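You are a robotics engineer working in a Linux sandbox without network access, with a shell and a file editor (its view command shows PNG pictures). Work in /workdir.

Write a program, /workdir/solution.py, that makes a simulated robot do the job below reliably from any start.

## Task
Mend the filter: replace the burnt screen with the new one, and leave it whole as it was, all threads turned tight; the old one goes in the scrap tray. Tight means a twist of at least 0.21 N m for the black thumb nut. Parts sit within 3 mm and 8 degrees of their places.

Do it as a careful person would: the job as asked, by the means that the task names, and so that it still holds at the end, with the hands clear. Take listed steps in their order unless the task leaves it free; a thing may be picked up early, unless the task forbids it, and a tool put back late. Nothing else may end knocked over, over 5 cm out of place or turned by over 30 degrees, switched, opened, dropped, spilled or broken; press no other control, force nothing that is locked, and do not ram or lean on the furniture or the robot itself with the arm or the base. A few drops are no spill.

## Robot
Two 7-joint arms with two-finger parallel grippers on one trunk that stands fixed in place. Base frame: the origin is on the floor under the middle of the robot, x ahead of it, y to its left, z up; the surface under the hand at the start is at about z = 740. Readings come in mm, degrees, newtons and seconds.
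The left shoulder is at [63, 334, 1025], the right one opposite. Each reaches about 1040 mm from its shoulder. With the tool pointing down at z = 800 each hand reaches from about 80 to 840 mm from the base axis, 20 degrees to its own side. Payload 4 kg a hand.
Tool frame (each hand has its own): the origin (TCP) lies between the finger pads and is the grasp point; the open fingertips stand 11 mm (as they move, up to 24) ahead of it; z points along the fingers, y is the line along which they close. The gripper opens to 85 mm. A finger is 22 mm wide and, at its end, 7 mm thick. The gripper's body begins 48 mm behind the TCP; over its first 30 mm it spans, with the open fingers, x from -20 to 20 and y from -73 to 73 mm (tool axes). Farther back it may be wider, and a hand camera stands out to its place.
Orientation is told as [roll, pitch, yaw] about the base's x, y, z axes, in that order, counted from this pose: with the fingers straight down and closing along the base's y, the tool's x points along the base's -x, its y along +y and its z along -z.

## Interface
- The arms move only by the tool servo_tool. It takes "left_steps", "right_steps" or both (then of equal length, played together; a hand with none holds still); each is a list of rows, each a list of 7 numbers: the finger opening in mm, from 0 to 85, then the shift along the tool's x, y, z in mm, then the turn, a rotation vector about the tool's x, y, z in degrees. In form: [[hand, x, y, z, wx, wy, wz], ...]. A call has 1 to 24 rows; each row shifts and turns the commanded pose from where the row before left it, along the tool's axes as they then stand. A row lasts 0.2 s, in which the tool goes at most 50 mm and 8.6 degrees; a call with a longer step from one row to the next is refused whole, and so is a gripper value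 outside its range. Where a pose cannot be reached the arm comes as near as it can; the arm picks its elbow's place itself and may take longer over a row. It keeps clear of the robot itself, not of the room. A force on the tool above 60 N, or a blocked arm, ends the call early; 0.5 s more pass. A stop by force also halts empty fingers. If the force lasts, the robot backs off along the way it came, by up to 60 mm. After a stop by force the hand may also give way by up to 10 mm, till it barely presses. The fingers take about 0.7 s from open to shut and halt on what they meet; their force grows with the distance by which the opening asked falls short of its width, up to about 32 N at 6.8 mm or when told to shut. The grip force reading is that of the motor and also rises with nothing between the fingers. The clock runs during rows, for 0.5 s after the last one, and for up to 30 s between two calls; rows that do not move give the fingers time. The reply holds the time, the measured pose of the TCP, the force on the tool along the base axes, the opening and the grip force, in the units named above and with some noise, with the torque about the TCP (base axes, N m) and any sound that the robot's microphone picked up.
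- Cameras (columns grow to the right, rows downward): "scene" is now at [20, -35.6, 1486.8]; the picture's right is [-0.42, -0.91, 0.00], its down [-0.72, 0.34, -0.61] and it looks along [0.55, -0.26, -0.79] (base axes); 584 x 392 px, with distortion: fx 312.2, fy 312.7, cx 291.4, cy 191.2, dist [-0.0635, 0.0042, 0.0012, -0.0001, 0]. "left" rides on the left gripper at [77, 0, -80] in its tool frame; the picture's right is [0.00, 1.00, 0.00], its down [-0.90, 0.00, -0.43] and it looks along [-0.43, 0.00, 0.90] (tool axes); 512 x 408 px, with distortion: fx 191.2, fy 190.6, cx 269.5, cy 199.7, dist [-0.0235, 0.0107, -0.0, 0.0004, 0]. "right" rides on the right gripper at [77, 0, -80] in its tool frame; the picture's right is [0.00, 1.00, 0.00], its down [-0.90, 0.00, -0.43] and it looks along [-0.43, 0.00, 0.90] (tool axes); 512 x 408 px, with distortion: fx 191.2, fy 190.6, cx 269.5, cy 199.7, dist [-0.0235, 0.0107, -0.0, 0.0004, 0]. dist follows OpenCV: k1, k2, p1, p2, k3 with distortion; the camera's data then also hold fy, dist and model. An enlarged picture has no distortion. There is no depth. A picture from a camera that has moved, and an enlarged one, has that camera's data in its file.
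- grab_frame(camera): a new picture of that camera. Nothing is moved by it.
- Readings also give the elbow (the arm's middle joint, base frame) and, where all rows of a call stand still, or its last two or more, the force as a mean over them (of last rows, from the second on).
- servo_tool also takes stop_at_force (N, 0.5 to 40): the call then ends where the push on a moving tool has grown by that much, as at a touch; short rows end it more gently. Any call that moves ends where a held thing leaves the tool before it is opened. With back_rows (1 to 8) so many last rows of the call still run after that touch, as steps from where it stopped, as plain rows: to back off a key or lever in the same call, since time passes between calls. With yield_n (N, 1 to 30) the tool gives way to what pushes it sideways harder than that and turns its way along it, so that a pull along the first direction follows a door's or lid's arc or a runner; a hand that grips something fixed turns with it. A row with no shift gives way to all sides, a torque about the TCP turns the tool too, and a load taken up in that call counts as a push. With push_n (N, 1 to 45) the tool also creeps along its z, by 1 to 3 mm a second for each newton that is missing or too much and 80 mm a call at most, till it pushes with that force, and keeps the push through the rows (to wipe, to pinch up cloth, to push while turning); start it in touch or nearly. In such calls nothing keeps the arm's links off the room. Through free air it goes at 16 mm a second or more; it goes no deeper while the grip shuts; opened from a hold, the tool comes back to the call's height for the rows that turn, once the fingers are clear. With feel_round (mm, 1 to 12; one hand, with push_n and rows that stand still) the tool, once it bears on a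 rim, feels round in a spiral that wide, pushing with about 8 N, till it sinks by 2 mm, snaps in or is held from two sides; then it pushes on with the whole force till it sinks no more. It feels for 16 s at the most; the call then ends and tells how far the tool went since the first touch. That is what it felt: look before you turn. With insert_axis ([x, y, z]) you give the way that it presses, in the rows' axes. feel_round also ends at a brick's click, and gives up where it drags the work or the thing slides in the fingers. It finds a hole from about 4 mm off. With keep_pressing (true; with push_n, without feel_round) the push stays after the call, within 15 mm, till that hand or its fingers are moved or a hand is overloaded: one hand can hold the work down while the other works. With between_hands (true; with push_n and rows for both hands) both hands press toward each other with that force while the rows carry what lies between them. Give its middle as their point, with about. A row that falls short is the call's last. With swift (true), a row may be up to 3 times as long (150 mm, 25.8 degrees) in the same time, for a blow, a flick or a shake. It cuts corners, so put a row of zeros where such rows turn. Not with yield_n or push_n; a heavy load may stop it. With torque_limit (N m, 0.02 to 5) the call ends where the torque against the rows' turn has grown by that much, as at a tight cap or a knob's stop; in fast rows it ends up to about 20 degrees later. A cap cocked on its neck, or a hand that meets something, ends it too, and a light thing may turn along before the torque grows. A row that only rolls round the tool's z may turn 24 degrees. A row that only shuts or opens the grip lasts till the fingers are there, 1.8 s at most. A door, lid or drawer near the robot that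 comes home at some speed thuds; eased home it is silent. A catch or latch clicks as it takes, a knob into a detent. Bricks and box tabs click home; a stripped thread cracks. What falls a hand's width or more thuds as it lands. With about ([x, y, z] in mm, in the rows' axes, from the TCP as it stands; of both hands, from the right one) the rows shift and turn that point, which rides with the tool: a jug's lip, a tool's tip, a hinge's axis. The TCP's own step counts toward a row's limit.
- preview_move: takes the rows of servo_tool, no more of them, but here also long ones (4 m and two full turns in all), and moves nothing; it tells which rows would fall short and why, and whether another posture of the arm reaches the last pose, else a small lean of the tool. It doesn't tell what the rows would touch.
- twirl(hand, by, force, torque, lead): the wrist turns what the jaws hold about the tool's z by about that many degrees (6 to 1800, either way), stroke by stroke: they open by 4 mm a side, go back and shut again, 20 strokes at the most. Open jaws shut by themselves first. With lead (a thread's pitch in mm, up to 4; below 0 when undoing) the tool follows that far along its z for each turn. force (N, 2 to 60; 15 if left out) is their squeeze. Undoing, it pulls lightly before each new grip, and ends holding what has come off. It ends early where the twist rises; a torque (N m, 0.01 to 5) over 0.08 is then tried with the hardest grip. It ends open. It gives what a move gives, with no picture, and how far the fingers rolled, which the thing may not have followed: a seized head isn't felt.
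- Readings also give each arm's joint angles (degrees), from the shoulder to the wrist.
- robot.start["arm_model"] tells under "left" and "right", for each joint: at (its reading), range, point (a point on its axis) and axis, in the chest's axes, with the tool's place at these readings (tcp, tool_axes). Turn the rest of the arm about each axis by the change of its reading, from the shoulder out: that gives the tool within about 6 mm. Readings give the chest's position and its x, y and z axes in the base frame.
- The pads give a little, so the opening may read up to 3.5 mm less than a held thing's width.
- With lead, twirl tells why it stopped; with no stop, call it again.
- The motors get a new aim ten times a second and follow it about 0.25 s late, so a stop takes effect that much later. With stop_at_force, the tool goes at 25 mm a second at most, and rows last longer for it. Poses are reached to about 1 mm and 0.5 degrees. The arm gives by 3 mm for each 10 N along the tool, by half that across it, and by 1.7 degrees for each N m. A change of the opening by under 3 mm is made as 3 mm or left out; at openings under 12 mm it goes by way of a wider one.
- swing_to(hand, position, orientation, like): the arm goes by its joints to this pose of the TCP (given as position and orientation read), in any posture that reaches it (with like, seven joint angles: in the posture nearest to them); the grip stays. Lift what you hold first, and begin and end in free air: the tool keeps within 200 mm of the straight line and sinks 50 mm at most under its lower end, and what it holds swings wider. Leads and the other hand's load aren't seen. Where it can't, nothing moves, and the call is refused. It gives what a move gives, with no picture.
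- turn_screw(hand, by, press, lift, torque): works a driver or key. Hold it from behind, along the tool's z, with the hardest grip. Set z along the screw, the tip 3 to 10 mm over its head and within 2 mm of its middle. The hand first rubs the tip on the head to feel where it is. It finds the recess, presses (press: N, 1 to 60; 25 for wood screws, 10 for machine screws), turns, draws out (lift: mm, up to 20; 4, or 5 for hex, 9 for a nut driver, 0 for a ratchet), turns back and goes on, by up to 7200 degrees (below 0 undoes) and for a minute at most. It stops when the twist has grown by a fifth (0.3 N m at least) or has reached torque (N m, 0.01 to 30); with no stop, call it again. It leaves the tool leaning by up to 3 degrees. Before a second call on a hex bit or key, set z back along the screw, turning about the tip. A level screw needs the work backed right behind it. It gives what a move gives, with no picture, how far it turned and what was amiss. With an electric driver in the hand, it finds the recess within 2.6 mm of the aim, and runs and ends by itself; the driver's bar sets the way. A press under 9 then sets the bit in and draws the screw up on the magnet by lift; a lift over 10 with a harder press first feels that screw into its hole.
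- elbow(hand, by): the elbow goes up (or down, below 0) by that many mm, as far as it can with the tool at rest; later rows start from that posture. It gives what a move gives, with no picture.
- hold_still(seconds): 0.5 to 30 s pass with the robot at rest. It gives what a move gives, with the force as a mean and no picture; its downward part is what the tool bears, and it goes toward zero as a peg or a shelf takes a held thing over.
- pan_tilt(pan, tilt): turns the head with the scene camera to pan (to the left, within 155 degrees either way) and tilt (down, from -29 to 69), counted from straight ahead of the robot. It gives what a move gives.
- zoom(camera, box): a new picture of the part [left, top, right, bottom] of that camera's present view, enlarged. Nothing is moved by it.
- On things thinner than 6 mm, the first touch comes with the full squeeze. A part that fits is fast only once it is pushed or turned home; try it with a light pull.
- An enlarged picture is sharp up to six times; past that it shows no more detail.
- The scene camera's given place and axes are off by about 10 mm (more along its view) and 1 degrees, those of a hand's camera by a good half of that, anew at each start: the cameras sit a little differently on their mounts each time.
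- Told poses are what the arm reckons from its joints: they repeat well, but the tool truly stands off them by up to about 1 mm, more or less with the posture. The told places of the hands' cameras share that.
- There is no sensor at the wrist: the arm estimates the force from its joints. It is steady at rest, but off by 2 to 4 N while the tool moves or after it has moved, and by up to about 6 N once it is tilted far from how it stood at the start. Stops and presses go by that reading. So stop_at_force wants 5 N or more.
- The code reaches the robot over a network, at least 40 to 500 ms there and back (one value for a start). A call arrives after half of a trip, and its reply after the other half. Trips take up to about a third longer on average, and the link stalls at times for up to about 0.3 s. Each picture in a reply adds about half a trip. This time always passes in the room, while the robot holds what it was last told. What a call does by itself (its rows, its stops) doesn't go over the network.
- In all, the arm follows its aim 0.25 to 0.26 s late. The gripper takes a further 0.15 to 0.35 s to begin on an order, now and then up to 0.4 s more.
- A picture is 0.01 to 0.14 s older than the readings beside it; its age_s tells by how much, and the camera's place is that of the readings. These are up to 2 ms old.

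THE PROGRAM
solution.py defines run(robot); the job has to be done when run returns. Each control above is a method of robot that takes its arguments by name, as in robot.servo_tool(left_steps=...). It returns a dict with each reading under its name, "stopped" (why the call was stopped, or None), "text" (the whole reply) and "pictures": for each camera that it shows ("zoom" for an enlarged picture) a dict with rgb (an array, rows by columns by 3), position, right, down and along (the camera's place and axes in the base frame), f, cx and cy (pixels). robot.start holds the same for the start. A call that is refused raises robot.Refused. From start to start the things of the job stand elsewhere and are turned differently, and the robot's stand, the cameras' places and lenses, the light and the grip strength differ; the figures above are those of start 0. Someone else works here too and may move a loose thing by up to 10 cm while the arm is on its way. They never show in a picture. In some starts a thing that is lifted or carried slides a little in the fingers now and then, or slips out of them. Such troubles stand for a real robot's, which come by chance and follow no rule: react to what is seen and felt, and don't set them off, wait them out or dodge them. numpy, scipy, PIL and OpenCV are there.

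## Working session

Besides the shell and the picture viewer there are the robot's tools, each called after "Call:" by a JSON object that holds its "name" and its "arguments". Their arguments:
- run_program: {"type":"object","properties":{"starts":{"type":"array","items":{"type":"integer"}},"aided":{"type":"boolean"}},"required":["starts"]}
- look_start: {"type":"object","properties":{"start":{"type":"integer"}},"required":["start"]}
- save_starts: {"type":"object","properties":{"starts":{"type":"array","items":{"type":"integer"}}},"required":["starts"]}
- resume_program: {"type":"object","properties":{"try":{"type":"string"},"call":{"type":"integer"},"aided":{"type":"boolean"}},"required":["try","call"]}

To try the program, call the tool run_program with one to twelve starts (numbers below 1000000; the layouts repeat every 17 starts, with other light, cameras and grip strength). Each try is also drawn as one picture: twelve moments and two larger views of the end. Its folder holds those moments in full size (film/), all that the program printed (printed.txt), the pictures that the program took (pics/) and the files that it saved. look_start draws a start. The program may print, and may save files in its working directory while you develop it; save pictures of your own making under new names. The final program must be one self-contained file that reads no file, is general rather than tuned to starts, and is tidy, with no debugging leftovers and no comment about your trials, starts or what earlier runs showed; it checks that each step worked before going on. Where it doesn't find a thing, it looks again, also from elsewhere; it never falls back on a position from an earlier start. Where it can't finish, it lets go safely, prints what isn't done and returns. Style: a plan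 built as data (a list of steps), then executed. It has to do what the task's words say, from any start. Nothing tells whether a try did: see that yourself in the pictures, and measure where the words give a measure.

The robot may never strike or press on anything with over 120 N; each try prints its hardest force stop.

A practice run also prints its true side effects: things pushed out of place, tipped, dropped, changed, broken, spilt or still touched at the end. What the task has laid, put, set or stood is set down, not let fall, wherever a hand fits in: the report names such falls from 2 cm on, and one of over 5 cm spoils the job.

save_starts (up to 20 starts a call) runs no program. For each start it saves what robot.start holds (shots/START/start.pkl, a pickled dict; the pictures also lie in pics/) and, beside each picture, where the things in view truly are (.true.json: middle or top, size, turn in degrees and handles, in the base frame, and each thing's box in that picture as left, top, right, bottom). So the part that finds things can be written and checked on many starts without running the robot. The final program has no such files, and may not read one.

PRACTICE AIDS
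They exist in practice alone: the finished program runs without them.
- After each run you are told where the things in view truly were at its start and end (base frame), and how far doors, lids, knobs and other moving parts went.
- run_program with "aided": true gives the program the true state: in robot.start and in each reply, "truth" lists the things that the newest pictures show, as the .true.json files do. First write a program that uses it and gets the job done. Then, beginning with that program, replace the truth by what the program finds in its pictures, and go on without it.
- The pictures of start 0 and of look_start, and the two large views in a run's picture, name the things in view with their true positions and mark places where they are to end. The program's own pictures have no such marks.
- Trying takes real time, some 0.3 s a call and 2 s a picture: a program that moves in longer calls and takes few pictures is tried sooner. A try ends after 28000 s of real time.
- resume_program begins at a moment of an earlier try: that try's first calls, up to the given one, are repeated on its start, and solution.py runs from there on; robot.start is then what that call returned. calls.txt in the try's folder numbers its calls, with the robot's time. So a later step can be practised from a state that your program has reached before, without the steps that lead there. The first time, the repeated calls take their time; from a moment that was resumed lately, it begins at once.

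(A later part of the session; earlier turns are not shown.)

Call:
{"name": "run_program", "arguments": {"starts": [1,2,4,6,7,8,10,11,13,14,15,16], "aided": true}}

```text
start 1: the program ran to its end; ended at 485 s after 186 calls; force stops 0; side effects: none; picture: runs/010_start1/film.png
truly, at the start (base frame, mm): glue filter base middle [716.0, -238.0, 804.0], turned -105.0 degrees; new screen middle [673.0, -42.0, 766.0], turned -82.0 degrees; filter bell middle [716.0, -238.0, 815.0], turned -105.0 degrees; black thumb nut middle [716.0, -238.0, 862.0], turned -105.0 degrees; scrap tray top [579.0, -256.0, 745.0], turned -93.0 degrees; yellow port cap middle [535.0, -375.0, 749.0], turned -90.0 degrees; yellow port cap middle [535.0, -430.0, 749.0], turned -90.0 degrees; yellow port cap middle [590.0, -375.0, 749.0], turned -90.0 degrees; yellow port cap middle [590.0, -430.0, 749.0], turned -90.0 degrees; scrap tray middle [579.0, -256.0, 756.0], turned -93.0 degrees; tub middle [590.0, 170.0, 765.0], turned -90.0 degrees; glue manifold middle [715.0, -405.0, 763.0], turned 180.0 degrees; towel middle [806.0, 153.0, 758.0], its own corners [[789.0, 156.0, 741.0], [780.0, 84.0, 743.0], [758.0, 94.0, 749.0], [826.0, 267.0, 741.0]], 24% lying open
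truly, at the end (base frame, mm): glue filter base middle [716.0, -238.0, 804.0], turned -105.0 degrees; new screen middle [717.0, -238.0, 809.0], turned -102.0 degrees; screen retainer middle [650.0, -26.0, 746.0], turned -44.0 degrees; filter bell middle [561.0, -75.0, 778.0], turned -98.0 degrees; black thumb nut middle [640.0, -126.0, 750.0], turned -111.0 degrees; burnt screen middle [579.0, -256.0, 770.0], turned -68.0 degrees; scrap tray top [579.0, -256.0, 745.0], turned -93.0 degrees; test record slip middle [525.0, 440.0, 881.0], its own corners [[475.0, 474.0, 880.0], [475.0, 406.0, 881.0], [575.0, 406.0, 880.0], [575.0, 474.0, 880.0]], 100% lying open; tub middle [590.0, 170.0, 765.0], turned -90.0 degrees; test record slip middle [529.0, 512.0, 881.0], its own corners [[479.0, 546.0, 880.0], [479.0, 478.0, 880.0], [579.0, 478.0, 880.0], [579.0, 546.0, 880.0]], 100% lying open; towel middle [806.0, 153.0, 758.0], its own corners [[789.0, 156.0, 741.0], [780.0, 84.0, 743.0], [758.0, 94.0, 749.0], [826.0, 267.0, 741.0]], 24% lying open; scrap tray middle [579.0, -256.0, 756.0], turned -93.0 degrees; rubber stamp middle [640.0, 455.0, 918.0], turned -90.0 degrees; test record slip middle [525.0, 584.0, 881.0], its own corners [[475.0, 618.0, 880.0], [475.0, 550.0, 880.0], [575.0, 550.0, 880.0], [575.0, 618.0, 880.0]], 100% lying open; ink pad middle [635.0, 555.0, 886.0], turned -88.0 degrees; yellow port cap middle [590.0, -375.0, 749.0], turned -90.0 degrees
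Stopped: the arm does not reach its aim. Not done: refit the screen retainer; refit the bell; start the thumb nut on its thread; turn the thumb nut tight; take the hand clear.

start 2: the program ran to its end; ended at 714 s after 250 calls; force stops 0; side effects: none; picture: runs/010_start2/film.png
truly, at the start (base frame, mm): glue filter base middle [473.0, -80.0, 804.0], turned -100.0 degrees; new screen middle [608.0, -38.0, 766.0], turned -98.0 degrees; filter bell middle [473.0, -80.0, 815.0], turned -100.0 degrees; black thumb nut middle [473.0, -80.0, 862.0], turned -100.0 degrees; scrap tray top [513.0, -237.0, 745.0], turned -76.0 degrees; yellow port cap middle [435.0, -375.0, 749.0], turned -90.0 degrees; yellow port cap middle [490.0, -375.0, 749.0], turned -90.0 degrees; scrap tray middle [513.0, -237.0, 756.0], turned -76.0 degrees; yellow port cap middle [435.0, -430.0, 749.0], turned -90.0 degrees; yellow port cap middle [490.0, -430.0, 749.0], turned -90.0 degrees; glue manifold middle [615.0, -405.0, 763.0], turned 180.0 degrees; tub middle [490.0, 170.0, 765.0], turned -90.0 degrees; test record slip middle [425.0, 440.0, 881.0], its own corners [[375.0, 474.0, 880.0], [375.0, 406.0, 881.0], [475.0, 406.0, 880.0], [475.0, 474.0, 880.0]], 100% lying open; rubber stamp middle [540.0, 455.0, 918.0], turned -90.0 degrees; towel middle [706.0, 154.0, 758.0], its own corners [[689.0, 156.0, 741.0], [680.0, 84.0, 743.0], [658.0, 94.0, 749.0], [726.0, 268.0, 741.0]], 24% lying open
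truly, at the end (base frame, mm): glue filter base middle [473.0, -80.0, 804.0], turned -101.0 degrees; new screen middle [474.0, -80.0, 809.0], turned -98.0 degrees; filter bell middle [473.0, -80.0, 815.0], turned -101.0 degrees; black thumb nut middle [473.0, -80.0, 862.0], turned 114.0 degrees; burnt screen middle [512.0, -238.0, 770.0], turned -117.0 degrees; scrap tray top [513.0, -237.0, 745.0], turned -76.0 degrees; test record slip middle [425.0, 440.0, 881.0], its own corners [[375.0, 474.0, 880.0], [375.0, 406.0, 881.0], [475.0, 406.0, 880.0], [475.0, 474.0, 880.0]], 100% lying open; rubber stamp middle [540.0, 455.0, 918.0], turned -90.0 degrees; scrap tray middle [513.0, -237.0, 756.0], turned -76.0 degrees; test record slip middle [429.0, 512.0, 881.0], its own corners [[379.0, 546.0, 880.0], [379.0, 478.0, 880.0], [479.0, 478.0, 880.0], [479.0, 546.0, 880.0]], 100% lying open; tub middle [490.0, 170.0, 765.0], turned -90.0 degrees; test record slip middle [425.0, 584.0, 881.0], its own corners [[375.0, 618.0, 880.0], [375.0, 550.0, 880.0], [475.0, 550.0, 880.0], [475.0, 618.0, 880.0]], 100% lying open; ink pad middle [535.0, 555.0, 886.0], turned -88.0 degrees; bronze bush middle [640.0, 535.0, 912.0], slid to 0.0 (shut 0.0, open 10.0); yellow port cap middle [490.0, -375.0, 749.0], turned -90.0 degrees; yellow port cap middle [435.0, -375.0, 749.0], turned -90.0 degrees
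truly, parts that move: bronze bush slides from 0 (shut) to 10 (open) mm: 0 at the start, 0 to 0 on the way, 0 at the end
The new screen is in, the thumb nut is tight, and the burnt screen is in the scrap tray.

start 4: the program ran to its end; ended at 736 s after 252 calls; force stops 0; side effects: none; picture: runs/010_start4/film.png
truly, at the start (base frame, mm): glue filter base middle [626.0, -195.0, 804.0], turned -75.0 degrees; new screen middle [606.0, -15.0, 766.0], turned -73.0 degrees; filter bell middle [626.0, -195.0, 815.0], turned -75.0 degrees; black thumb nut middle [626.0, -195.0, 862.0], turned -75.0 degrees; scrap tray top [499.0, -221.0, 745.0], turned -79.0 degrees; yellow port cap middle [490.0, -375.0, 749.0], turned -90.0 degrees; yellow port cap middle [490.0, -430.0, 749.0], turned -90.0 degrees; yellow port cap middle [435.0, -375.0, 749.0], turned -90.0 degrees; glue manifold middle [615.0, -405.0, 763.0], turned 180.0 degrees; yellow port cap middle [435.0, -430.0, 749.0], turned -90.0 degrees; scrap tray middle [499.0, -221.0, 756.0], turned -79.0 degrees; tub middle [490.0, 170.0, 765.0], turned -90.0 degrees; towel middle [706.0, 153.0, 758.0], its own corners [[689.0, 156.0, 741.0], [680.0, 84.0, 743.0], [658.0, 94.0, 749.0], [726.0, 267.0, 741.0]], 24% lying open
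truly, at the end (base frame, mm): glue filter base middle [626.0, -195.0, 804.0], turned -75.0 degrees; new screen middle [626.0, -195.0, 809.0], turned -121.0 degrees; filter bell middle [626.0, -194.0, 815.0], turned -70.0 degrees; black thumb nut middle [626.0, -195.0, 862.0], turned -103.0 degrees; burnt screen middle [499.0, -222.0, 770.0], turned -111.0 degrees; scrap tray top [499.0, -221.0, 745.0], turned -79.0 degrees; test record slip middle [425.0, 440.0, 881.0], its own corners [[375.0, 474.0, 880.0], [375.0, 406.0, 881.0], [475.0, 406.0, 880.0], [475.0, 474.0, 880.0]], 100% lying open; scrap tray middle [499.0, -221.0, 756.0], turned -79.0 degrees; rubber stamp middle [540.0, 455.0, 918.0], turned -90.0 degrees; test record slip middle [429.0, 512.0, 881.0], its own corners [[379.0, 546.0, 880.0], [379.0, 478.0, 880.0], [479.0, 478.0, 880.0], [479.0, 546.0, 880.0]], 100% lying open; glue manifold middle [615.0, -405.0, 763.0], turned 180.0 degrees; yellow port cap middle [490.0, -375.0, 749.0], turned -90.0 degrees; test record slip middle [425.0, 584.0, 881.0], its own corners [[375.0, 618.0, 880.0], [375.0, 550.0, 880.0], [475.0, 550.0, 880.0], [475.0, 618.0, 880.0]], 100% lying open; ink pad middle [535.0, 555.0, 886.0], turned -88.0 degrees; yellow port cap middle [435.0, -375.0, 749.0], turned -90.0 degrees; yellow port cap middle [490.0, -430.0, 749.0], turned -90.0 degrees
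truly, parts that move: bronze bush slides from 0 (shut) to 10 (open) mm: 0 at the start, 0 to 0 on the way, 0 at the end
The new screen is in, the thumb nut is tight, and the burnt screen is in the scrap tray.

start 6: the program ran to its end; ended at 477 s after 169 calls; force stops 0; side effects: none; picture: runs/010_start6/film.png
truly, at the start (base frame, mm): glue filter base middle [602.0, -168.0, 804.0], turned -109.0 degrees; new screen middle [535.0, 23.0, 766.0], turned -118.0 degrees; filter bell middle [602.0, -168.0, 815.0], turned -109.0 degrees; black thumb nut middle [602.0, -168.0, 862.0], turned -109.0 degrees; scrap tray top [427.0, -153.0, 745.0], turned -90.0 degrees; yellow port cap middle [440.0, -325.0, 749.0], turned -90.0 degrees; yellow port cap middle [385.0, -325.0, 749.0], turned -90.0 degrees; yellow port cap middle [440.0, -380.0, 749.0], turned -90.0 degrees; yellow port cap middle [385.0, -380.0, 749.0], turned -90.0 degrees; glue manifold middle [565.0, -355.0, 763.0], turned 180.0 degrees; scrap tray middle [427.0, -153.0, 756.0], turned -90.0 degrees; tub middle [440.0, 220.0, 765.0], turned -90.0 degrees; towel middle [656.0, 204.0, 758.0], its own corners [[639.0, 206.0, 741.0], [630.0, 134.0, 743.0], [608.0, 144.0, 749.0], [676.0, 318.0, 741.0]], 24% lying open
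truly, at the end (base frame, mm): glue filter base middle [602.0, -168.0, 804.0], turned -109.0 degrees; new screen middle [579.0, 25.0, 766.0], turned -105.0 degrees; screen retainer middle [539.0, -55.0, 746.0], turned -6.0 degrees; filter bell middle [449.0, -15.0, 778.0], turned -96.0 degrees; black thumb nut middle [648.0, -35.0, 750.0], turned 105.0 degrees; burnt screen middle [427.0, -153.0, 770.0], turned -97.0 degrees; scrap tray top [428.0, -153.0, 745.0], turned -90.0 degrees; test record slip middle [375.0, 490.0, 881.0], its own corners [[325.0, 524.0, 880.0], [325.0, 456.0, 881.0], [425.0, 456.0, 880.0], [425.0, 524.0, 880.0]], 100% lying open; rubber stamp middle [490.0, 505.0, 918.0], turned -90.0 degrees; towel middle [656.0, 204.0, 758.0], its own corners [[639.0, 206.0, 741.0], [630.0, 134.0, 743.0], [608.0, 144.0, 749.0], [676.0, 318.0, 741.0]], 24% lying open; test record slip middle [379.0, 562.0, 881.0], its own corners [[329.0, 596.0, 880.0], [329.0, 528.0, 880.0], [429.0, 528.0, 880.0], [429.0, 596.0, 880.0]], 100% lying open; scrap tray middle [428.0, -153.0, 756.0], turned -90.0 degrees; tub middle [440.0, 220.0, 765.0], turned -90.0 degrees; ink pad middle [485.0, 605.0, 886.0], turned -88.0 degrees; bronze bush middle [590.0, 585.0, 912.0], slid to 0.0 (shut 0.0, open 10.0); test record slip middle [375.0, 634.0, 881.0], its own corners [[325.0, 668.0, 880.0], [325.0, 600.0, 880.0], [425.0, 600.0, 880.0], [425.0, 668.0, 880.0]], 100% lying open
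truly, parts that move: bronze bush slides from 0 (shut) to 10 (open) mm: 0 at the start, 0 to 0 on the way, 0 at the end
Stopped: the arm does not reach its aim. Not done: fit the new screen; refit the screen retainer; refit the bell; start the thumb nut on its thread; turn the thumb nut tight; take the hand clear.

start 7: the program ran to its end; ended at 375 s after 117 calls; force stops 0; side effects: none; picture: runs/010_start7/film.png
truly, at the start (base frame, mm): glue filter base middle [677.0, -272.0, 804.0], turned -64.0 degrees; new screen middle [596.0, -64.0, 766.0], turned -70.0 degrees; filter bell middle [677.0, -272.0, 815.0], turned -64.0 degrees; black thumb nut middle [677.0, -272.0, 862.0], turned -64.0 degrees; scrap tray top [525.0, -279.0, 745.0], turned -89.0 degrees; yellow port cap middle [485.0, -425.0, 749.0], turned -90.0 degrees; tub middle [540.0, 120.0, 765.0], turned -90.0 degrees; yellow port cap middle [485.0, -480.0, 749.0], turned -90.0 degrees; yellow port cap middle [540.0, -425.0, 749.0], turned -90.0 degrees; yellow port cap middle [540.0, -480.0, 749.0], turned -90.0 degrees; scrap tray middle [525.0, -279.0, 756.0], turned -89.0 degrees; rubber stamp middle [590.0, 405.0, 918.0], turned -90.0 degrees; towel middle [756.0, 103.0, 758.0], its own corners [[739.0, 106.0, 741.0], [730.0, 34.0, 743.0], [708.0, 44.0, 749.0], [776.0, 217.0, 741.0]], 24% lying open; test record slip middle [475.0, 390.0, 881.0], its own corners [[425.0, 424.0, 880.0], [425.0, 356.0, 881.0], [525.0, 356.0, 880.0], [525.0, 424.0, 880.0]], 100% lying open; glue manifold middle [665.0, -455.0, 763.0], turned 180.0 degrees
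truly, at the end (base frame, mm): glue filter base middle [677.0, -272.0, 804.0], turned -64.0 degrees; new screen middle [596.0, -64.0, 766.0], turned -70.0 degrees; screen retainer middle [620.0, -145.0, 746.0], turned -100.0 degrees; filter bell middle [530.0, -135.0, 778.0], turned -55.0 degrees; black thumb nut middle [691.0, -125.0, 750.0], turned -65.0 degrees; burnt screen middle [677.0, -272.0, 809.0], turned -64.0 degrees; scrap tray top [525.0, -279.0, 745.0], turned -89.0 degrees; scrap tray middle [525.0, -279.0, 756.0], turned -89.0 degrees; test record slip middle [475.0, 390.0, 881.0], its own corners [[425.0, 424.0, 880.0], [425.0, 356.0, 881.0], [525.0, 356.0, 880.0], [525.0, 424.0, 880.0]], 100% lying open; test record slip middle [479.0, 462.0, 881.0], its own corners [[429.0, 496.0, 880.0], [429.0, 428.0, 880.0], [529.0, 428.0, 880.0], [529.0, 496.0, 880.0]], 100% lying open; rubber stamp middle [590.0, 405.0, 918.0], turned -90.0 degrees; yellow port cap middle [540.0, -425.0, 749.0], turned -90.0 degrees; yellow port cap middle [485.0, -425.0, 749.0], turned -90.0 degrees; ink pad middle [585.0, 505.0, 886.0], turned -88.0 degrees; glue manifold middle [665.0, -455.0, 763.0], turned 180.0 degrees; yellow port cap middle [540.0, -480.0, 749.0], turned -90.0 degrees
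truly, parts that move: bronze bush slides from 0 (shut) to 10 (open) mm: 0 at the start, 0 to 0 on the way, 0 at the end
Stopped: the screen retainer is not to be seen standing anywhere. Not done: lift off the screen retainer and park it; put the burnt screen in the scrap tray; fit the new screen; refit the screen retainer; refit the bell; start the thumb nut on its thread; turn the thumb nut tight; take the hand clear.

start 8: the program ran to its end; ended at 816 s after 245 calls; force stops 0; side effects: none; picture: runs/010_start8/film.png
truly, at the start (base frame, mm): glue filter base middle [651.0, -191.0, 804.0], turned -116.0 degrees; new screen middle [512.0, -30.0, 766.0], turned -86.0 degrees; filter bell middle [651.0, -191.0, 815.0], turned -116.0 degrees; black thumb nut middle [651.0, -191.0, 862.0], turned -116.0 degrees; scrap tray top [429.0, -219.0, 745.0], turned -90.0 degrees; glue manifold middle [565.0, -405.0, 763.0], turned 180.0 degrees; yellow port cap middle [440.0, -430.0, 749.0], turned -90.0 degrees; yellow port cap middle [440.0, -375.0, 749.0], turned -90.0 degrees; yellow port cap middle [385.0, -430.0, 749.0], turned -90.0 degrees; yellow port cap middle [385.0, -375.0, 749.0], turned -90.0 degrees; tub middle [440.0, 170.0, 765.0], turned -90.0 degrees; scrap tray middle [429.0, -219.0, 756.0], turned -90.0 degrees; towel middle [656.0, 153.0, 758.0], its own corners [[639.0, 156.0, 741.0], [630.0, 84.0, 743.0], [608.0, 94.0, 749.0], [676.0, 267.0, 741.0]], 24% lying open
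truly, at the end (base frame, mm): glue filter base middle [651.0, -191.0, 804.0], turned -116.0 degrees; new screen middle [652.0, -191.0, 809.0], turned 178.0 degrees; filter bell middle [651.0, -191.0, 815.0], turned -116.0 degrees; black thumb nut middle [651.0, -191.0, 862.0], turned -142.0 degrees; burnt screen middle [429.0, -220.0, 770.0], turned -118.0 degrees; scrap tray top [429.0, -219.0, 745.0], turned -90.0 degrees; rubber stamp middle [490.0, 455.0, 918.0], turned -90.0 degrees; test record slip middle [375.0, 440.0, 881.0], its own corners [[325.0, 474.0, 880.0], [325.0, 406.0, 881.0], [425.0, 406.0, 880.0], [425.0, 474.0, 880.0]], 100% lying open; leaflet middle [857.0, -62.0, 873.0], turned -89.0 degrees; test record slip middle [379.0, 512.0, 881.0], its own corners [[329.0, 546.0, 880.0], [329.0, 478.0, 880.0], [429.0, 478.0, 880.0], [429.0, 546.0, 880.0]], 100% lying open; scrap tray middle [429.0, -219.0, 756.0], turned -90.0 degrees; glue manifold middle [565.0, -405.0, 763.0], turned 180.0 degrees; ink pad middle [485.0, 555.0, 886.0], turned -88.0 degrees; bronze bush middle [590.0, 535.0, 912.0], slid to 0.0 (shut 0.0, open 10.0); test record slip middle [375.0, 584.0, 881.0], its own corners [[325.0, 618.0, 880.0], [325.0, 550.0, 880.0], [425.0, 550.0, 880.0], [425.0, 618.0, 880.0]], 100% lying open; stem guide block middle [590.0, 535.0, 895.0], turned -96.0 degrees
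truly, parts that move: bronze bush slides from 0 (shut) to 10 (open) mm: 0 at the start, 0 to 0 on the way, 0 at the end
The new screen is in, the thumb nut is tight, and the burnt screen is in the scrap tray.

start 10: the program ran to its end; ended at 448 s after 164 calls; force stops 0; side effects: none; picture: runs/010_start10/film.png
truly, at the start (base frame, mm): glue filter base middle [661.0, -86.0, 804.0], turned -46.0 degrees; new screen middle [553.0, 29.0, 766.0], turned -81.0 degrees; filter bell middle [661.0, -86.0, 815.0], turned -46.0 degrees; black thumb nut middle [661.0, -86.0, 862.0], turned -46.0 degrees; scrap tray top [485.0, -207.0, 745.0], turned -85.0 degrees; tub middle [490.0, 220.0, 765.0], turned -90.0 degrees; scrap tray middle [485.0, -207.0, 756.0], turned -85.0 degrees; yellow port cap middle [435.0, -325.0, 749.0], turned -90.0 degrees; yellow port cap middle [490.0, -325.0, 749.0], turned -90.0 degrees; yellow port cap middle [435.0, -380.0, 749.0], turned -90.0 degrees; yellow port cap middle [490.0, -380.0, 749.0], turned -90.0 degrees; towel middle [706.0, 203.0, 758.0], its own corners [[689.0, 206.0, 741.0], [680.0, 134.0, 743.0], [658.0, 144.0, 749.0], [726.0, 317.0, 741.0]], 24% lying open; glue manifold middle [615.0, -355.0, 763.0], turned 180.0 degrees; test record slip middle [425.0, 490.0, 881.0], its own corners [[375.0, 524.0, 880.0], [375.0, 456.0, 881.0], [475.0, 456.0, 880.0], [475.0, 524.0, 880.0]], 100% lying open
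truly, at the end (base frame, mm): glue filter base middle [661.0, -86.0, 804.0], turned -46.0 degrees; new screen middle [559.0, 14.0, 766.0], turned -109.0 degrees; screen retainer middle [700.0, -235.0, 746.0], turned -8.0 degrees; filter bell middle [510.0, -66.0, 778.0], turned -38.0 degrees; black thumb nut middle [620.0, -196.0, 750.0], turned -63.0 degrees; burnt screen middle [484.0, -208.0, 770.0], turned -53.0 degrees; scrap tray top [485.0, -207.0, 745.0], turned -85.0 degrees; test record slip middle [425.0, 490.0, 881.0], its own corners [[375.0, 524.0, 880.0], [375.0, 456.0, 881.0], [475.0, 456.0, 880.0], [475.0, 524.0, 880.0]], 100% lying open; rubber stamp middle [540.0, 505.0, 918.0], turned -90.0 degrees; tub middle [490.0, 220.0, 765.0], turned -90.0 degrees; towel middle [706.0, 203.0, 758.0], its own corners [[689.0, 206.0, 741.0], [680.0, 134.0, 743.0], [658.0, 144.0, 749.0], [726.0, 317.0, 741.0]], 24% lying open; test record slip middle [429.0, 562.0, 881.0], its own corners [[379.0, 596.0, 880.0], [379.0, 528.0, 880.0], [479.0, 528.0, 880.0], [479.0, 596.0, 880.0]], 100% lying open; scrap tray middle [485.0, -207.0, 756.0], turned -85.0 degrees; ink pad middle [535.0, 605.0, 886.0], turned -88.0 degrees; test record slip middle [425.0, 634.0, 881.0], its own corners [[375.0, 668.0, 880.0], [375.0, 600.0, 880.0], [475.0, 600.0, 880.0], [475.0, 668.0, 880.0]], 100% lying open; bronze bush middle [640.0, 585.0, 912.0], slid to 0.0 (shut 0.0, open 10.0)
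truly, parts that move: bronze bush slides from 0 (shut) to 10 (open) mm: 0 at the start, 0 to 0 on the way, 0 at the end
Stopped: the arm does not reach its aim. Not done: fit the new screen; refit the screen retainer; refit the bell; start the thumb nut on its thread; turn the thumb nut tight; take the hand clear.

start 11: the program ran to its end; ended at 727 s after 243 calls; force stops 0; side effects: none; picture: runs/010_start11/film.png
truly, at the start (base frame, mm): glue filter base middle [598.0, -66.0, 804.0], turned -107.0 degrees; new screen middle [433.0, 19.0, 766.0], turned -77.0 degrees; filter bell middle [598.0, -66.0, 815.0], turned -107.0 degrees; black thumb nut middle [598.0, -66.0, 862.0], turned -107.0 degrees; scrap tray top [409.0, -175.0, 745.0], turned -64.0 degrees; towel middle [606.0, 204.0, 758.0], its own corners [[589.0, 206.0, 741.0], [580.0, 134.0, 743.0], [558.0, 144.0, 749.0], [626.0, 318.0, 741.0]], 24% lying open; tub middle [390.0, 220.0, 765.0], turned -90.0 degrees; glue manifold middle [515.0, -355.0, 763.0], turned 180.0 degrees; yellow port cap middle [390.0, -325.0, 749.0], turned -90.0 degrees; yellow port cap middle [390.0, -380.0, 749.0], turned -90.0 degrees; scrap tray middle [409.0, -175.0, 756.0], turned -64.0 degrees; yellow port cap middle [335.0, -325.0, 749.0], turned -90.0 degrees; yellow port cap middle [335.0, -380.0, 749.0], turned -90.0 degrees; rubber stamp middle [440.0, 505.0, 918.0], turned -90.0 degrees; test record slip middle [325.0, 490.0, 881.0], its own corners [[275.0, 524.0, 880.0], [275.0, 456.0, 881.0], [375.0, 456.0, 880.0], [375.0, 524.0, 880.0]], 100% lying open; leaflet middle [852.0, -8.0, 873.0], turned -72.0 degrees
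truly, at the end (base frame, mm): glue filter base middle [598.0, -66.0, 804.0], turned -107.0 degrees; new screen middle [598.0, -66.0, 809.0], turned -97.0 degrees; filter bell middle [598.0, -66.0, 815.0], turned -107.0 degrees; black thumb nut middle [598.0, -66.0, 862.0], turned 60.0 degrees; burnt screen middle [409.0, -174.0, 770.0], turned -104.0 degrees; scrap tray top [409.0, -175.0, 745.0], turned -64.0 degrees; rubber stamp middle [440.0, 505.0, 918.0], turned -90.0 degrees; test record slip middle [325.0, 490.0, 881.0], its own corners [[275.0, 524.0, 880.0], [275.0, 456.0, 881.0], [375.0, 456.0, 880.0], [375.0, 524.0, 880.0]], 100% lying open; leaflet middle [852.0, -8.0, 873.0], turned -72.0 degrees; scrap tray middle [409.0, -175.0, 756.0], turned -64.0 degrees; test record slip middle [329.0, 562.0, 881.0], its own corners [[279.0, 596.0, 880.0], [279.0, 528.0, 880.0], [379.0, 528.0, 880.0], [379.0, 596.0, 880.0]], 100% lying open; towel middle [606.0, 204.0, 758.0], its own corners [[589.0, 206.0, 741.0], [580.0, 134.0, 743.0], [558.0, 144.0, 749.0], [626.0, 318.0, 741.0]], 24% lying open; bronze bush middle [540.0, 585.0, 912.0], slid to 0.0 (shut 0.0, open 10.0); ink pad middle [435.0, 605.0, 886.0], turned -88.0 degrees; stem guide block middle [540.0, 585.0, 895.0], turned -96.0 degrees; glue manifold middle [515.0, -355.0, 763.0], turned 180.0 degrees
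truly, parts that move: bronze bush slides from 0 (shut) to 10 (open) mm: 0 at the start, 0 to 0 on the way, 0 at the end
The new screen is in, the thumb nut is tight, and the burnt screen is in the scrap tray.

start 13: the program ran to its end; ended at 478 s after 166 calls; force stops 0; side effects: none; picture: runs/010_start13/film.png
truly, at the start (base frame, mm): glue filter base middle [604.0, -137.0, 804.0], turned -94.0 degrees; new screen middle [572.0, 5.0, 766.0], turned -100.0 degrees; filter bell middle [604.0, -137.0, 815.0], turned -94.0 degrees; black thumb nut middle [604.0, -137.0, 862.0], turned -94.0 degrees; scrap tray top [486.0, -193.0, 745.0], turned -104.0 degrees; yellow port cap middle [490.0, -325.0, 749.0], turned -90.0 degrees; yellow port cap middle [490.0, -380.0, 749.0], turned -90.0 degrees; yellow port cap middle [435.0, -325.0, 749.0], turned -90.0 degrees; yellow port cap middle [435.0, -380.0, 749.0], turned -90.0 degrees; glue manifold middle [615.0, -355.0, 763.0], turned 180.0 degrees; tub middle [490.0, 220.0, 765.0], turned -90.0 degrees; scrap tray middle [486.0, -193.0, 756.0], turned -104.0 degrees; towel middle [706.0, 203.0, 758.0], its own corners [[689.0, 206.0, 741.0], [680.0, 134.0, 743.0], [658.0, 144.0, 749.0], [726.0, 317.0, 741.0]], 24% lying open
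truly, at the end (base frame, mm): glue filter base middle [604.0, -137.0, 804.0], turned -94.0 degrees; new screen middle [600.0, 6.0, 766.0], turned -102.0 degrees; screen retainer middle [489.0, 36.0, 746.0], turned -9.0 degrees; filter bell middle [490.0, -54.0, 778.0], turned -84.0 degrees; black thumb nut middle [710.0, -185.0, 750.0], turned 114.0 degrees; burnt screen middle [487.0, -193.0, 770.0], turned -144.0 degrees; scrap tray top [486.0, -193.0, 745.0], turned -104.0 degrees; test record slip middle [425.0, 490.0, 881.0], its own corners [[375.0, 524.0, 880.0], [375.0, 456.0, 881.0], [475.0, 456.0, 880.0], [475.0, 524.0, 880.0]], 100% lying open; rubber stamp middle [540.0, 505.0, 918.0], turned -90.0 degrees; towel middle [706.0, 203.0, 758.0], its own corners [[689.0, 206.0, 741.0], [680.0, 134.0, 743.0], [658.0, 144.0, 749.0], [726.0, 317.0, 741.0]], 24% lying open; scrap tray middle [486.0, -193.0, 756.0], turned -104.0 degrees; test record slip middle [429.0, 562.0, 881.0], its own corners [[379.0, 596.0, 880.0], [379.0, 528.0, 880.0], [479.0, 528.0, 880.0], [479.0, 596.0, 880.0]], 100% lying open; tub middle [490.0, 220.0, 765.0], turned -90.0 degrees; ink pad middle [535.0, 605.0, 886.0], turned -88.0 degrees; test record slip middle [425.0, 634.0, 881.0], its own corners [[375.0, 668.0, 880.0], [375.0, 600.0, 880.0], [475.0, 600.0, 880.0], [475.0, 668.0, 880.0]], 100% lying open; bronze bush middle [640.0, 585.0, 912.0], slid to 0.0 (shut 0.0, open 10.0)
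truly, parts that move: bronze bush slides from 0 (shut) to 10 (open) mm: 0 at the start, 0 to 0 on the way, 0 at the end
Stopped: the arm does not reach its aim. Not done: fit the new screen; refit the screen retainer; refit the bell; start the thumb nut on its thread; turn the thumb nut tight; take the hand clear.

start 14: the program ran to its end; ended at 705 s after 234 calls; force stops 0; side effects: none; picture: runs/010_start14/film.png
truly, at the start (base frame, mm): glue filter base middle [627.0, -260.0, 804.0], turned -114.0 degrees; new screen middle [499.0, -75.0, 766.0], turned -85.0 degrees; filter bell middle [627.0, -260.0, 815.0], turned -114.0 degrees; black thumb nut middle [627.0, -260.0, 862.0], turned -114.0 degrees; scrap tray top [457.0, -253.0, 745.0], turned -114.0 degrees; yellow port cap middle [440.0, -425.0, 749.0], turned -90.0 degrees; yellow port cap middle [440.0, -480.0, 749.0], turned -90.0 degrees; yellow port cap middle [385.0, -425.0, 749.0], turned -90.0 degrees; yellow port cap middle [385.0, -480.0, 749.0], turned -90.0 degrees; glue manifold middle [565.0, -455.0, 763.0], turned 180.0 degrees; scrap tray middle [457.0, -253.0, 756.0], turned -114.0 degrees; tub middle [440.0, 120.0, 765.0], turned -90.0 degrees
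truly, at the end (base frame, mm): glue filter base middle [627.0, -260.0, 804.0], turned -114.0 degrees; new screen middle [628.0, -260.0, 809.0], turned -138.0 degrees; filter bell middle [628.0, -260.0, 815.0], turned -115.0 degrees; black thumb nut middle [627.0, -260.0, 862.0], turned 59.0 degrees; burnt screen middle [456.0, -253.0, 770.0], turned -106.0 degrees; scrap tray top [457.0, -253.0, 745.0], turned -114.0 degrees; rubber stamp middle [490.0, 405.0, 918.0], turned -90.0 degrees; test record slip middle [375.0, 390.0, 881.0], its own corners [[325.0, 424.0, 880.0], [325.0, 356.0, 881.0], [425.0, 356.0, 880.0], [425.0, 424.0, 880.0]], 100% lying open; test record slip middle [379.0, 462.0, 881.0], its own corners [[329.0, 496.0, 880.0], [329.0, 428.0, 880.0], [429.0, 428.0, 880.0], [429.0, 496.0, 880.0]], 100% lying open; scrap tray middle [457.0, -253.0, 756.0], turned -114.0 degrees; ink pad middle [485.0, 505.0, 886.0], turned -88.0 degrees; glue manifold middle [565.0, -455.0, 763.0], turned 180.0 degrees; test record slip middle [375.0, 534.0, 881.0], its own corners [[325.0, 568.0, 880.0], [325.0, 500.0, 880.0], [425.0, 500.0, 880.0], [425.0, 568.0, 880.0]], 100% lying open; bronze bush middle [590.0, 485.0, 912.0], slid to 0.0 (shut 0.0, open 10.0); stem guide block middle [590.0, 485.0, 895.0], turned -96.0 degrees; yellow port cap middle [440.0, -425.0, 749.0], turned -90.0 degrees
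truly, parts that move: bronze bush slides from 0 (shut) to 10 (open) mm: 0 at the start, 0 to 0 on the way, 0 at the end; press ram slides from 0 (shut) to 26 (open) mm: 0 at the start, 0 to 0 on the way, 0 at the end
The new screen is in, the thumb nut is tight, and the burnt screen is in the scrap tray.

start 15: the program ran to its end; ended at 592 s after 246 calls; force stops 0; side effects: none; picture: runs/010_start15/film.png
truly, at the start (base frame, mm): glue filter base middle [697.0, -143.0, 804.0], turned -57.0 degrees; new screen middle [597.0, 23.0, 766.0], turned -97.0 degrees; filter bell middle [697.0, -143.0, 815.0], turned -57.0 degrees; black thumb nut middle [697.0, -143.0, 862.0], turned -57.0 degrees; scrap tray top [515.0, -186.0, 745.0], turned -96.0 degrees; yellow port cap middle [435.0, -325.0, 749.0], turned -90.0 degrees; yellow port cap middle [490.0, -325.0, 749.0], turned -90.0 degrees; yellow port cap middle [435.0, -380.0, 749.0], turned -90.0 degrees; tub middle [490.0, 220.0, 765.0], turned -90.0 degrees; yellow port cap middle [490.0, -380.0, 749.0], turned -90.0 degrees; scrap tray middle [515.0, -186.0, 756.0], turned -96.0 degrees; glue manifold middle [615.0, -355.0, 763.0], turned 180.0 degrees; towel middle [706.0, 204.0, 758.0], its own corners [[689.0, 206.0, 741.0], [680.0, 134.0, 743.0], [658.0, 144.0, 749.0], [726.0, 318.0, 741.0]], 24% lying open
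truly, at the end (base frame, mm): glue filter base middle [697.0, -143.0, 804.0], turned -57.0 degrees; new screen middle [696.0, -142.0, 809.0], turned -172.0 degrees; filter bell middle [696.0, -143.0, 815.0], turned -57.0 degrees; black thumb nut middle [621.0, -16.0, 750.0], turned -72.0 degrees; burnt screen middle [515.0, -185.0, 770.0], turned -58.0 degrees; scrap tray top [515.0, -186.0, 745.0], turned -96.0 degrees; test record slip middle [425.0, 490.0, 881.0], its own corners [[375.0, 524.0, 880.0], [375.0, 456.0, 881.0], [475.0, 456.0, 880.0], [475.0, 524.0, 880.0]], 100% lying open; rubber stamp middle [540.0, 505.0, 918.0], turned -90.0 degrees; scrap tray middle [515.0, -186.0, 756.0], turned -96.0 degrees; towel middle [706.0, 204.0, 758.0], its own corners [[689.0, 206.0, 741.0], [680.0, 134.0, 743.0], [658.0, 144.0, 749.0], [726.0, 318.0, 741.0]], 24% lying open; test record slip middle [429.0, 562.0, 881.0], its own corners [[379.0, 596.0, 880.0], [379.0, 528.0, 880.0], [479.0, 528.0, 880.0], [479.0, 596.0, 880.0]], 100% lying open; tub middle [490.0, 220.0, 765.0], turned -90.0 degrees; ink pad middle [535.0, 605.0, 886.0], turned -88.0 degrees; test record slip middle [425.0, 634.0, 881.0], its own corners [[375.0, 668.0, 880.0], [375.0, 600.0, 880.0], [475.0, 600.0, 880.0], [475.0, 668.0, 880.0]], 100% lying open; bronze bush middle [640.0, 585.0, 912.0], slid to 0.0 (shut 0.0, open 10.0); glue manifold middle [615.0, -355.0, 763.0], turned 180.0 degrees
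truly, parts that move: bronze bush slides from 0 (shut) to 10 (open) mm: 0 at the start, 0 to 0 on the way, 0 at the end
Stopped: the arm does not reach its aim. Not done: start the thumb nut on its thread; turn the thumb nut tight; take the hand clear.

start 16: the program ran to its end; ended at 468 s after 164 calls; force stops 0; side effects: none; picture: runs/010_start16/film.png
truly, at the start (base frame, mm): glue filter base middle [669.0, -39.0, 804.0], turned -123.0 degrees; new screen middle [542.0, 8.0, 766.0], turned -65.0 degrees; filter bell middle [669.0, -39.0, 815.0], turned -123.0 degrees; black thumb nut middle [669.0, -39.0, 862.0], turned -123.0 degrees; scrap tray top [515.0, -152.0, 745.0], turned -97.0 degrees; yellow port cap middle [435.0, -325.0, 749.0], turned -90.0 degrees; yellow port cap middle [490.0, -325.0, 749.0], turned -90.0 degrees; yellow port cap middle [435.0, -380.0, 749.0], turned -90.0 degrees; yellow port cap middle [490.0, -380.0, 749.0], turned -90.0 degrees; scrap tray middle [515.0, -152.0, 756.0], turned -97.0 degrees; tub middle [490.0, 220.0, 765.0], turned -90.0 degrees; glue manifold middle [615.0, -355.0, 763.0], turned 180.0 degrees; test record slip middle [425.0, 490.0, 881.0], its own corners [[375.0, 524.0, 880.0], [375.0, 456.0, 881.0], [475.0, 456.0, 880.0], [475.0, 524.0, 880.0]], 100% lying open; rubber stamp middle [540.0, 505.0, 918.0], turned -90.0 degrees; towel middle [706.0, 203.0, 758.0], its own corners [[689.0, 206.0, 741.0], [680.0, 134.0, 743.0], [658.0, 144.0, 749.0], [726.0, 317.0, 741.0]], 24% lying open; test record slip middle [429.0, 562.0, 881.0], its own corners [[379.0, 596.0, 880.0], [379.0, 528.0, 880.0], [479.0, 528.0, 880.0], [479.0, 596.0, 880.0]], 100% lying open
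truly, at the end (base frame, mm): glue filter base middle [669.0, -39.0, 804.0], turned -123.0 degrees; new screen middle [571.0, 5.0, 766.0], turned -66.0 degrees; screen retainer middle [450.0, -16.0, 746.0], turned -134.0 degrees; filter bell middle [629.0, -236.0, 778.0], turned -89.0 degrees; black thumb nut middle [700.0, -175.0, 750.0], turned -153.0 degrees; burnt screen middle [514.0, -151.0, 770.0], turned -135.0 degrees; scrap tray top [515.0, -152.0, 745.0], turned -97.0 degrees; test record slip middle [425.0, 490.0, 881.0], its own corners [[375.0, 524.0, 880.0], [375.0, 456.0, 881.0], [475.0, 456.0, 880.0], [475.0, 524.0, 880.0]], 100% lying open; scrap tray middle [515.0, -152.0, 756.0], turned -97.0 degrees; rubber stamp middle [540.0, 505.0, 918.0], turned -90.0 degrees; tub middle [490.0, 220.0, 765.0], turned -90.0 degrees; towel middle [706.0, 203.0, 758.0], its own corners [[689.0, 206.0, 741.0], [680.0, 134.0, 743.0], [658.0, 144.0, 749.0], [726.0, 317.0, 741.0]], 24% lying open; test record slip middle [429.0, 562.0, 881.0], its own corners [[379.0, 596.0, 880.0], [379.0, 528.0, 880.0], [479.0, 528.0, 880.0], [479.0, 596.0, 880.0]], 100% lying open; ink pad middle [535.0, 605.0, 886.0], turned -88.0 degrees; test record slip middle [425.0, 634.0, 881.0], its own corners [[375.0, 668.0, 880.0], [375.0, 600.0, 880.0], [475.0, 600.0, 880.0], [475.0, 668.0, 880.0]], 100% lying open; leaflet middle [934.0, -8.0, 873.0], turned -90.0 degrees
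Stopped: the arm does not reach its aim. Not done: fit the new screen; refit the screen retainer; refit the bell; start the thumb nut on its thread; turn the thumb nut tight; take the hand clear.
```

```bash
cd /workdir; python tmp/summ.py 010 4 | grep -v "^  min" | cut -c1-250; for s in 6 1; do echo; grep -B12 -m1 "does not reach" runs/010_start$s/log.txt | cut -c1-190 | grep -v "search\|fit fn"; done
```

```text
== runs/010_start1  484.6  86 real 839.485
  hold nut>mat -0.1,-0.1,-1.4/-0.2 | bell>mat -0.2,-0.3,0.3/-0.1 | ring>mat -0.0,0.0,0.3/-0.4 | burnt>tray -0.1,-0.1,0.1/0.3 | new>filter -0.6,-0.1,1.3/2.5 | ring>filter -0.1,-0.9,0.0/-0.5 | ring>filter -0.1,-0.1,0.2/-0.9
  tip ptp [0.5 0. ] feet 851.7 855.4 857.9 777.7 832.8 783.5 782.4 twirl -890 -890 -530O
  * 414.7#137 new>filter . servo_tool {'push_n': 10, 'feel_round': 3, 'insert_axis': [-0.045362988129253656, 4.336808689942018e-19, 0.998970569790715]} [715.2, -238.6, 831.9] [-0.2, 2.2, -171.7] F [0.5, -0.2, -0.9] w 29.6 j7 2.2   []
  * 459.0#170 ring>filter ! put_on_filter Trouble the arm does not reach its aim
  * 459.0#170 ring>filter ! transfer Trouble the arm does not reach its aim
  * 459.0#170 ring>filter > let_go
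== runs/010_start2  714.3  0 real 1266.468
  hold nut>mat 0.1,-0.1,0.7/0.7 | bell>mat 0.1,-0.4,0.2/-0.1 | ring>mat 0.0,-0.0,-0.1/-0.2 | burnt>tray 0.1,-0.1,-0.1/-0.0 | new>filter 0.2,-0.2,-0.7/0.2 | ring>filter -0.0,-0.2,-0.5/-0.5 | bell>filter 0.2,-0.1,0.3/-0.1 | nut>filter 0.1,0.1,-0.0/0.6
  tip ptp [0.4 0.3] feet 853.2 856.4 859.1 778.3 833.5 784.1 785.1 834.3 778.4 857.9 857.6 854.5 twirl -930 -750 -570O 930 930 300T
  * 478.4#199 nut>filter ! take_loose Setback the fingers are empty
  * 478.4#199 nut>filter > recover thumb nut
  * 518.9#222 nut>filter . servo_tool {'push_n': 10, 'feel_round': 3, 'insert_axis': [-0.012217000835247047, -0.00523557306966098, 0.9999116629308932]} [471.0, -78.9, 886.3] [0.7, 1.5, -149.5] F [1.8, -0.3, -2.2] w 29.7 j7 -6.1 3 (right hand): it san
== runs/010_start4  735.9  2 real 1240.436
  hold nut>mat 0.1,-0.0,0.2/0.2 | bell>mat 0.2,-0.2,0.7/-0.1 | ring>mat -0.0,-0.1,-0.0/-0.4 | burnt>tray 0.2,-0.1,-0.4/0.1 | new>filter -0.4,-0.0,2.4/1.7 | ring>filter -0.0,0.0,-0.1/-0.2 | bell>filter 0.2,-0.1,-0.5/-0.2 | nut>filter 0.1,0.0,0.1/0.5
  tip ptp [0.1 0.3] feet 853.8 855.8 859.2 778.5 834. 783.8 784.5 834.0 778.6 857.6 857.1 855.4 853.1 twirl -900 -900 -540O 910 910 332T 8T
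  * 391.9#125 new>filter ! take_loose Setback the new screen is not where it was
  * 391.9#125 new>filter > recover new screen
  * 429.1#148 new>filter . servo_tool {'push_n': 10, 'feel_round': 3, 'insert_axis': [-0.024432178152653028, -4.336808689942018e-19, 0.9997014897811831]} [625.4, -194.6, 832.3] [0.3, 1.3, -165.8] F [-0.6, 0.2, -0.9] w 28.9 j7 -1.2   []
== runs/010_start6  476.5  69 real 942.582
  hold nut>mat 0.1,0.1,-0.2/0.5 | bell>mat 0.1,-0.1,-0.2/0.1 | ring>mat 0.0,-0.0,0.6/-0.3 | burnt>tray 0.2,-0.0,0.1/-0.1 | new>filter 3.1,0.3,18.4/-1.0 | new>filter -0.1,0.0,15.2/0.6
  tip ptp [0. 0.] feet 853.8 857.1 859.3 778.4 834.8 784.1 twirl -910 -730 -550O
  * 412.9#139 new>filter . servo_tool {'push_n': 10, 'feel_round': 3, 'insert_axis': [0.013962180339145393, 0.0, 0.9999025240093042]} [598.5, -168.0, 933.1] [-0.2, -0.6, -163.8] F [2.2, 4.4, 4.4] w 28.8 j7 -1.4   []
  * 435.0#141 new>filter . servo_tool {'push_n': 10, 'feel_round': 3, 'insert_axis': [0.012217000835247294, 2.168404344971009e-19, 0.9999253696604522]} [603.3, -168.1, 852.1] [-0.2, 0.1, -162.8] F [1.1, 2.1, -0.1] w 28.8 j7 -0.6   []
  * 450.6#153 new>filter ! put_on_filter Trouble the arm does not reach its aim
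  * 450.6#153 new>filter ! transfer Trouble the arm does not reach its aim
== runs/010_start7  375.0  17 real 708.314
  hold nut>mat 0.1,-0.0,1.0/0.9 | bell>mat 0.2,-0.1,0.4/-0.1 | ring>mat 0.0,-0.0,0.6/-0.3
  * 372.3#115 ring>mat ! find_part Trouble the screen retainer is not to be seen standing anywhere
  * 372.3#115 ring>mat ! arrived Trouble the screen retainer is not to be seen standing anywhere
  * 372.3#115 ring>mat ! transfer Trouble the screen retainer is not to be seen standing anywhere
  * 372.3#115 ring>mat > let_go
== runs/010_start8  815.6  45 real 1329.61
  hold nut>mat 0.2,-0.1,1.2/0.7 | bell>mat 0.2,0.0,0.5/0.1 | ring>mat 0.0,-0.0,-0.1/-0.1 | burnt>tray 0.1,-0.1,0.0/0.2 | new>filter 0.2,-0.2,0.4/0.7 | ring>filter 0.0,-0.1,-0.5/0.1 | bell>filter 0.2,-0.2,-0.4/0.1 | nut>filter 0.0,-0.2,-0.3/0.3
  tip ptp [0.2 0.4] feet 853.7 856.0 859.0 778.7 834.1 784.5 784.1 833.9 778.3 858.1 858.0 854.7 twirl -720 -900 -720O 900 900 379T
  * 436.2#125 new>filter ! take_loose Setback the new screen is not where it was
  * 436.2#125 new>filter > recover new screen
  * 483.0#148 new>filter . servo_tool {'push_n': 10, 'feel_round': 3, 'insert_axis': [-0.012217000835247047, -0.001745198111449739, 0.9999238466874083]} [650.9, -190.9, 830.9] [-0.2, 1.3, -166.4] F [-0.9, -0.3, 0.5] w 28.9 j7 1.7   []
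== runs/010_start10  447.9  64 real 801.167
  hold nut>mat 0.1,-0.1,0.1/0.2 | bell>mat 0.2,-0.2,0.3/-0.1 | ring>mat 0.1,-0.2,-0.2/-0.1 | burnt>tray 0.1,-0.2,0.1/0.1 | new>filter -0.1,-0.1,0.0/0.5 | new>filter -0.1,-0.3,-1.2/1.4
  tip ptp [0. 0.] feet 852.5 856.7 859.2 778.3 833.2 784.4 twirl -900 -890 -530O
  * 423.0#148 new>filter ! put_on_filter Trouble the arm does not reach its aim
  * 423.0#148 new>filter ! transfer Trouble the arm does not reach its aim
  * 423.0#148 new>filter > let_go
== runs/010_start11  726.5  3 real 1246.647
  hold nut>mat -0.0,0.3,-0.1/-0.1 | bell>mat 0.0,0.3,-0.0/-0.1 | ring>mat -0.0,0.3,0.1/-0.6 | burnt>tray -0.1,0.3,2.9/0.4 | new>filter 0.1,0.2,0.1/0.0 | ring>filter -0.1,0.3,-0.3/-0.8 | bell>filter -0.2,0.3,0.4/0.1 | nut>filter 0.0,0.3,0.4/0.0
  tip ptp [0.4 0.2] feet 852.7 856.2 859.5 778.3 834.0 784.6 783.6 833.7 777.7 857.3 857.0 855. twirl -910 -900 -360O 900 900 372T
== runs/010_start13  478.0  66 real 831.167
  hold nut>mat 0.1,0.1,0.3/0.9 | bell>mat 0.2,-0.1,0.0/0.2 | ring>mat 0.0,0.1,0.0/0.2 | burnt>tray 0.2,-0.1,-0.0/0.2 | new>filter 0.2,0.1,-0.0/0.3 | new>filter 0.4,0.1,-0.5/0.8
  tip ptp [0. 0.] feet 852.4 855.8 857.9 777.3 832.7 783.0 twirl -910 -730 -550O
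  * 449.7#150 new>filter ! put_on_filter Trouble the arm does not reach its aim
  * 449.7#150 new>filter ! transfer Trouble the arm does not reach its aim
  * 449.7#150 new>filter > let_go
== runs/010_start14  705.1  4 real 1270.835
  hold nut>mat 0.1,0.0,0.4/0.8 | bell>mat 0.2,0.3,-0.2/-0.1 | ring>mat 0.0,-0.0,-0.0/-0.4 | burnt>tray 0.1,0.1,0.1/0.3 | new>filter 0.1,0.2,0.4/0.3 | ring>filter -0.1,0.2,0.0/-0.7 | bell>filter 0.1,0.1,-0.3/0.2 | nut>filter 0.0,0.0,-0.4/0.4
  tip ptp [0.2 0.2] feet 853.5 856.8 858.5 778.2 834.1 784.6 784.9 834.4 777.9 856.9 857.3 854.7 twirl -910 -730 -550O 910 910 332T
== runs/010_start15  591.6  46 real 1093.12
  hold nut>mat -0.0,-0.8,-2.4/0.2 | bell>mat 0.1,-0.1,-0.1/0.1 | ring>mat 0.0,-0.1,0.1/-0.2 | burnt>tray 0.1,-0.1,-0.4/-0.2 | new>filter 0.1,-0.1,0.0/0.1 | ring>filter 0.0,-0.1,0.5/-0.3 | bell>filter -0.1,-0.2,-0.2/-0.2 | nut>filter -0.0,-0.3,-0.5/-0
  tip ptp [0.1 0.2] feet 852.6 856.0 859.4 777.8 833.7 783.6 783.6 833.4 777.5 twirl -880 -890 -530O
  * 406.1#125 new>filter ! take_loose Setback the new screen is not where it was
  * 406.1#125 new>filter > recover new screen
  * 560.2#226 nut>filter ! put_on_filter Trouble the arm does not reach its aim
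  * 560.2#226 nut>filter ! transfer Trouble the arm does not reach its aim
== runs/010_start16  468.2  64 real 832.531
  hold nut>mat 0.1,0.1,-0.1/0.8 | bell>mat 0.1,-0.2,0.5/0.2 | ring>mat 0.0,-0.2,0.4/-0.3 | burnt>tray 0.1,-0.1,0.0/0.5 | new>filter 0.0,-0.1,0.2/1.5 | new>filter 0.1,-0.0,-0.8/3.3
  tip ptp [0. 0.] feet 853.7 856.5 859.5 778.9 834.4 784.8 twirl -890 -890 -530O
  * 441.3#148 new>filter ! put_on_filter Trouble the arm does not reach its aim
  * 441.3#148 new>filter ! transfer Trouble the arm does not reach its aim
  * 441.3#148 new>filter > let_go

 391.3 #135   < hold True [ 2.5   0.27 14.81] -1.02
 394.2 #137   > slide_down 848.85
 395.6 #138    . servo_tool {'stop_at_force': 10} [599.3, -168.0, 936.1] [0.0, -0.8, -162.8] F [-1.1, 1.4, -0.6] w 28.8 j7 -0.6 TOUCH  
 412.9 #139    . servo_tool {'push_n': 10, 'feel_round': 3, 'insert_axis': [0.013962180339145393, 0.0, 0.9999025240093042]} [598.5, -168.0, 933.1] [-0.2, -0.6, -163.8] F [2.2, 4.4, 4.4] w 28
 414.4 #140    . servo_tool {'stop_at_force': 10} [597.5, -169.3, 932.9] [0.0, -0.7, -163.2] F [0.4, 1.8, -1.3] w 28.8 j7 -0.9 TOUCH  
 435.0 #141    . servo_tool {'push_n': 10, 'feel_round': 3, 'insert_axis': [0.012217000835247294, 2.168404344971009e-19, 0.9999253696604522]} [603.3, -168.1, 852.1] [-0.2, 0.1, -162.8] F [1.
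 436.6 #142    . servo_tool {'stop_at_force': 10} [604.0, -167.7, 848.2] [-0.1, 0.2, -162.8] F [0.1, 1.9, 6.8] w 28.8 j7 -0.7   
 441.8 #146    . servo_tool {'stop_at_force': 10} [604.1, -167.6, 848.1] [-0.1, 0.5, -162.8] F [-1.9, 1.4, 14.7] w 28.8 j7 -0.6   
 446.9 #150    . servo_tool {'stop_at_force': 10} [604.1, -167.4, 846.5] [-0.1, 0.8, -162.8] F [-2.1, 1.2, 19.5] w 28.8 j7 -0.6   
 450.6 #153   ! slide_down Trouble the arm does not reach its aim

 438.6 #155   < tip [ 715.59 -238.39] vs block [ 0.29 -0.08]
 438.6 #155   > check_hold 
 438.6 #156    T ring [671.0, -246.0, 883.0] yaw -110.0 tilt 0 foot 877.0 HELD [-0.35  0.62 19.1 ]
 438.6 #156   < hold True [-0.24 -0.86 15.26] -0.51
 441.2 #158   > slide_down 860.25
 445.6 #159    . servo_tool {'stop_at_force': 10} [716.5, -238.9, 859.8] [0.1, -0.2, -171.9] F [-0.2, -0.6, 5.5] w 32.7 j7 1.5   
 450.5 #163    . servo_tool {'stop_at_force': 10} [716.5, -239.0, 859.8] [0.0, -0.2, -171.8] F [-2.0, 0.0, 12.1] w 32.7 j7 1.5   
 455.4 #167    . servo_tool {'stop_at_force': 10} [716.6, -238.9, 859.8] [0.0, 0.0, -171.8] F [-4.6, -0.3, 18.4] w 32.7 j7 1.5   
 459.0 #170   ! slide_down Trouble the arm does not reach its aim
```

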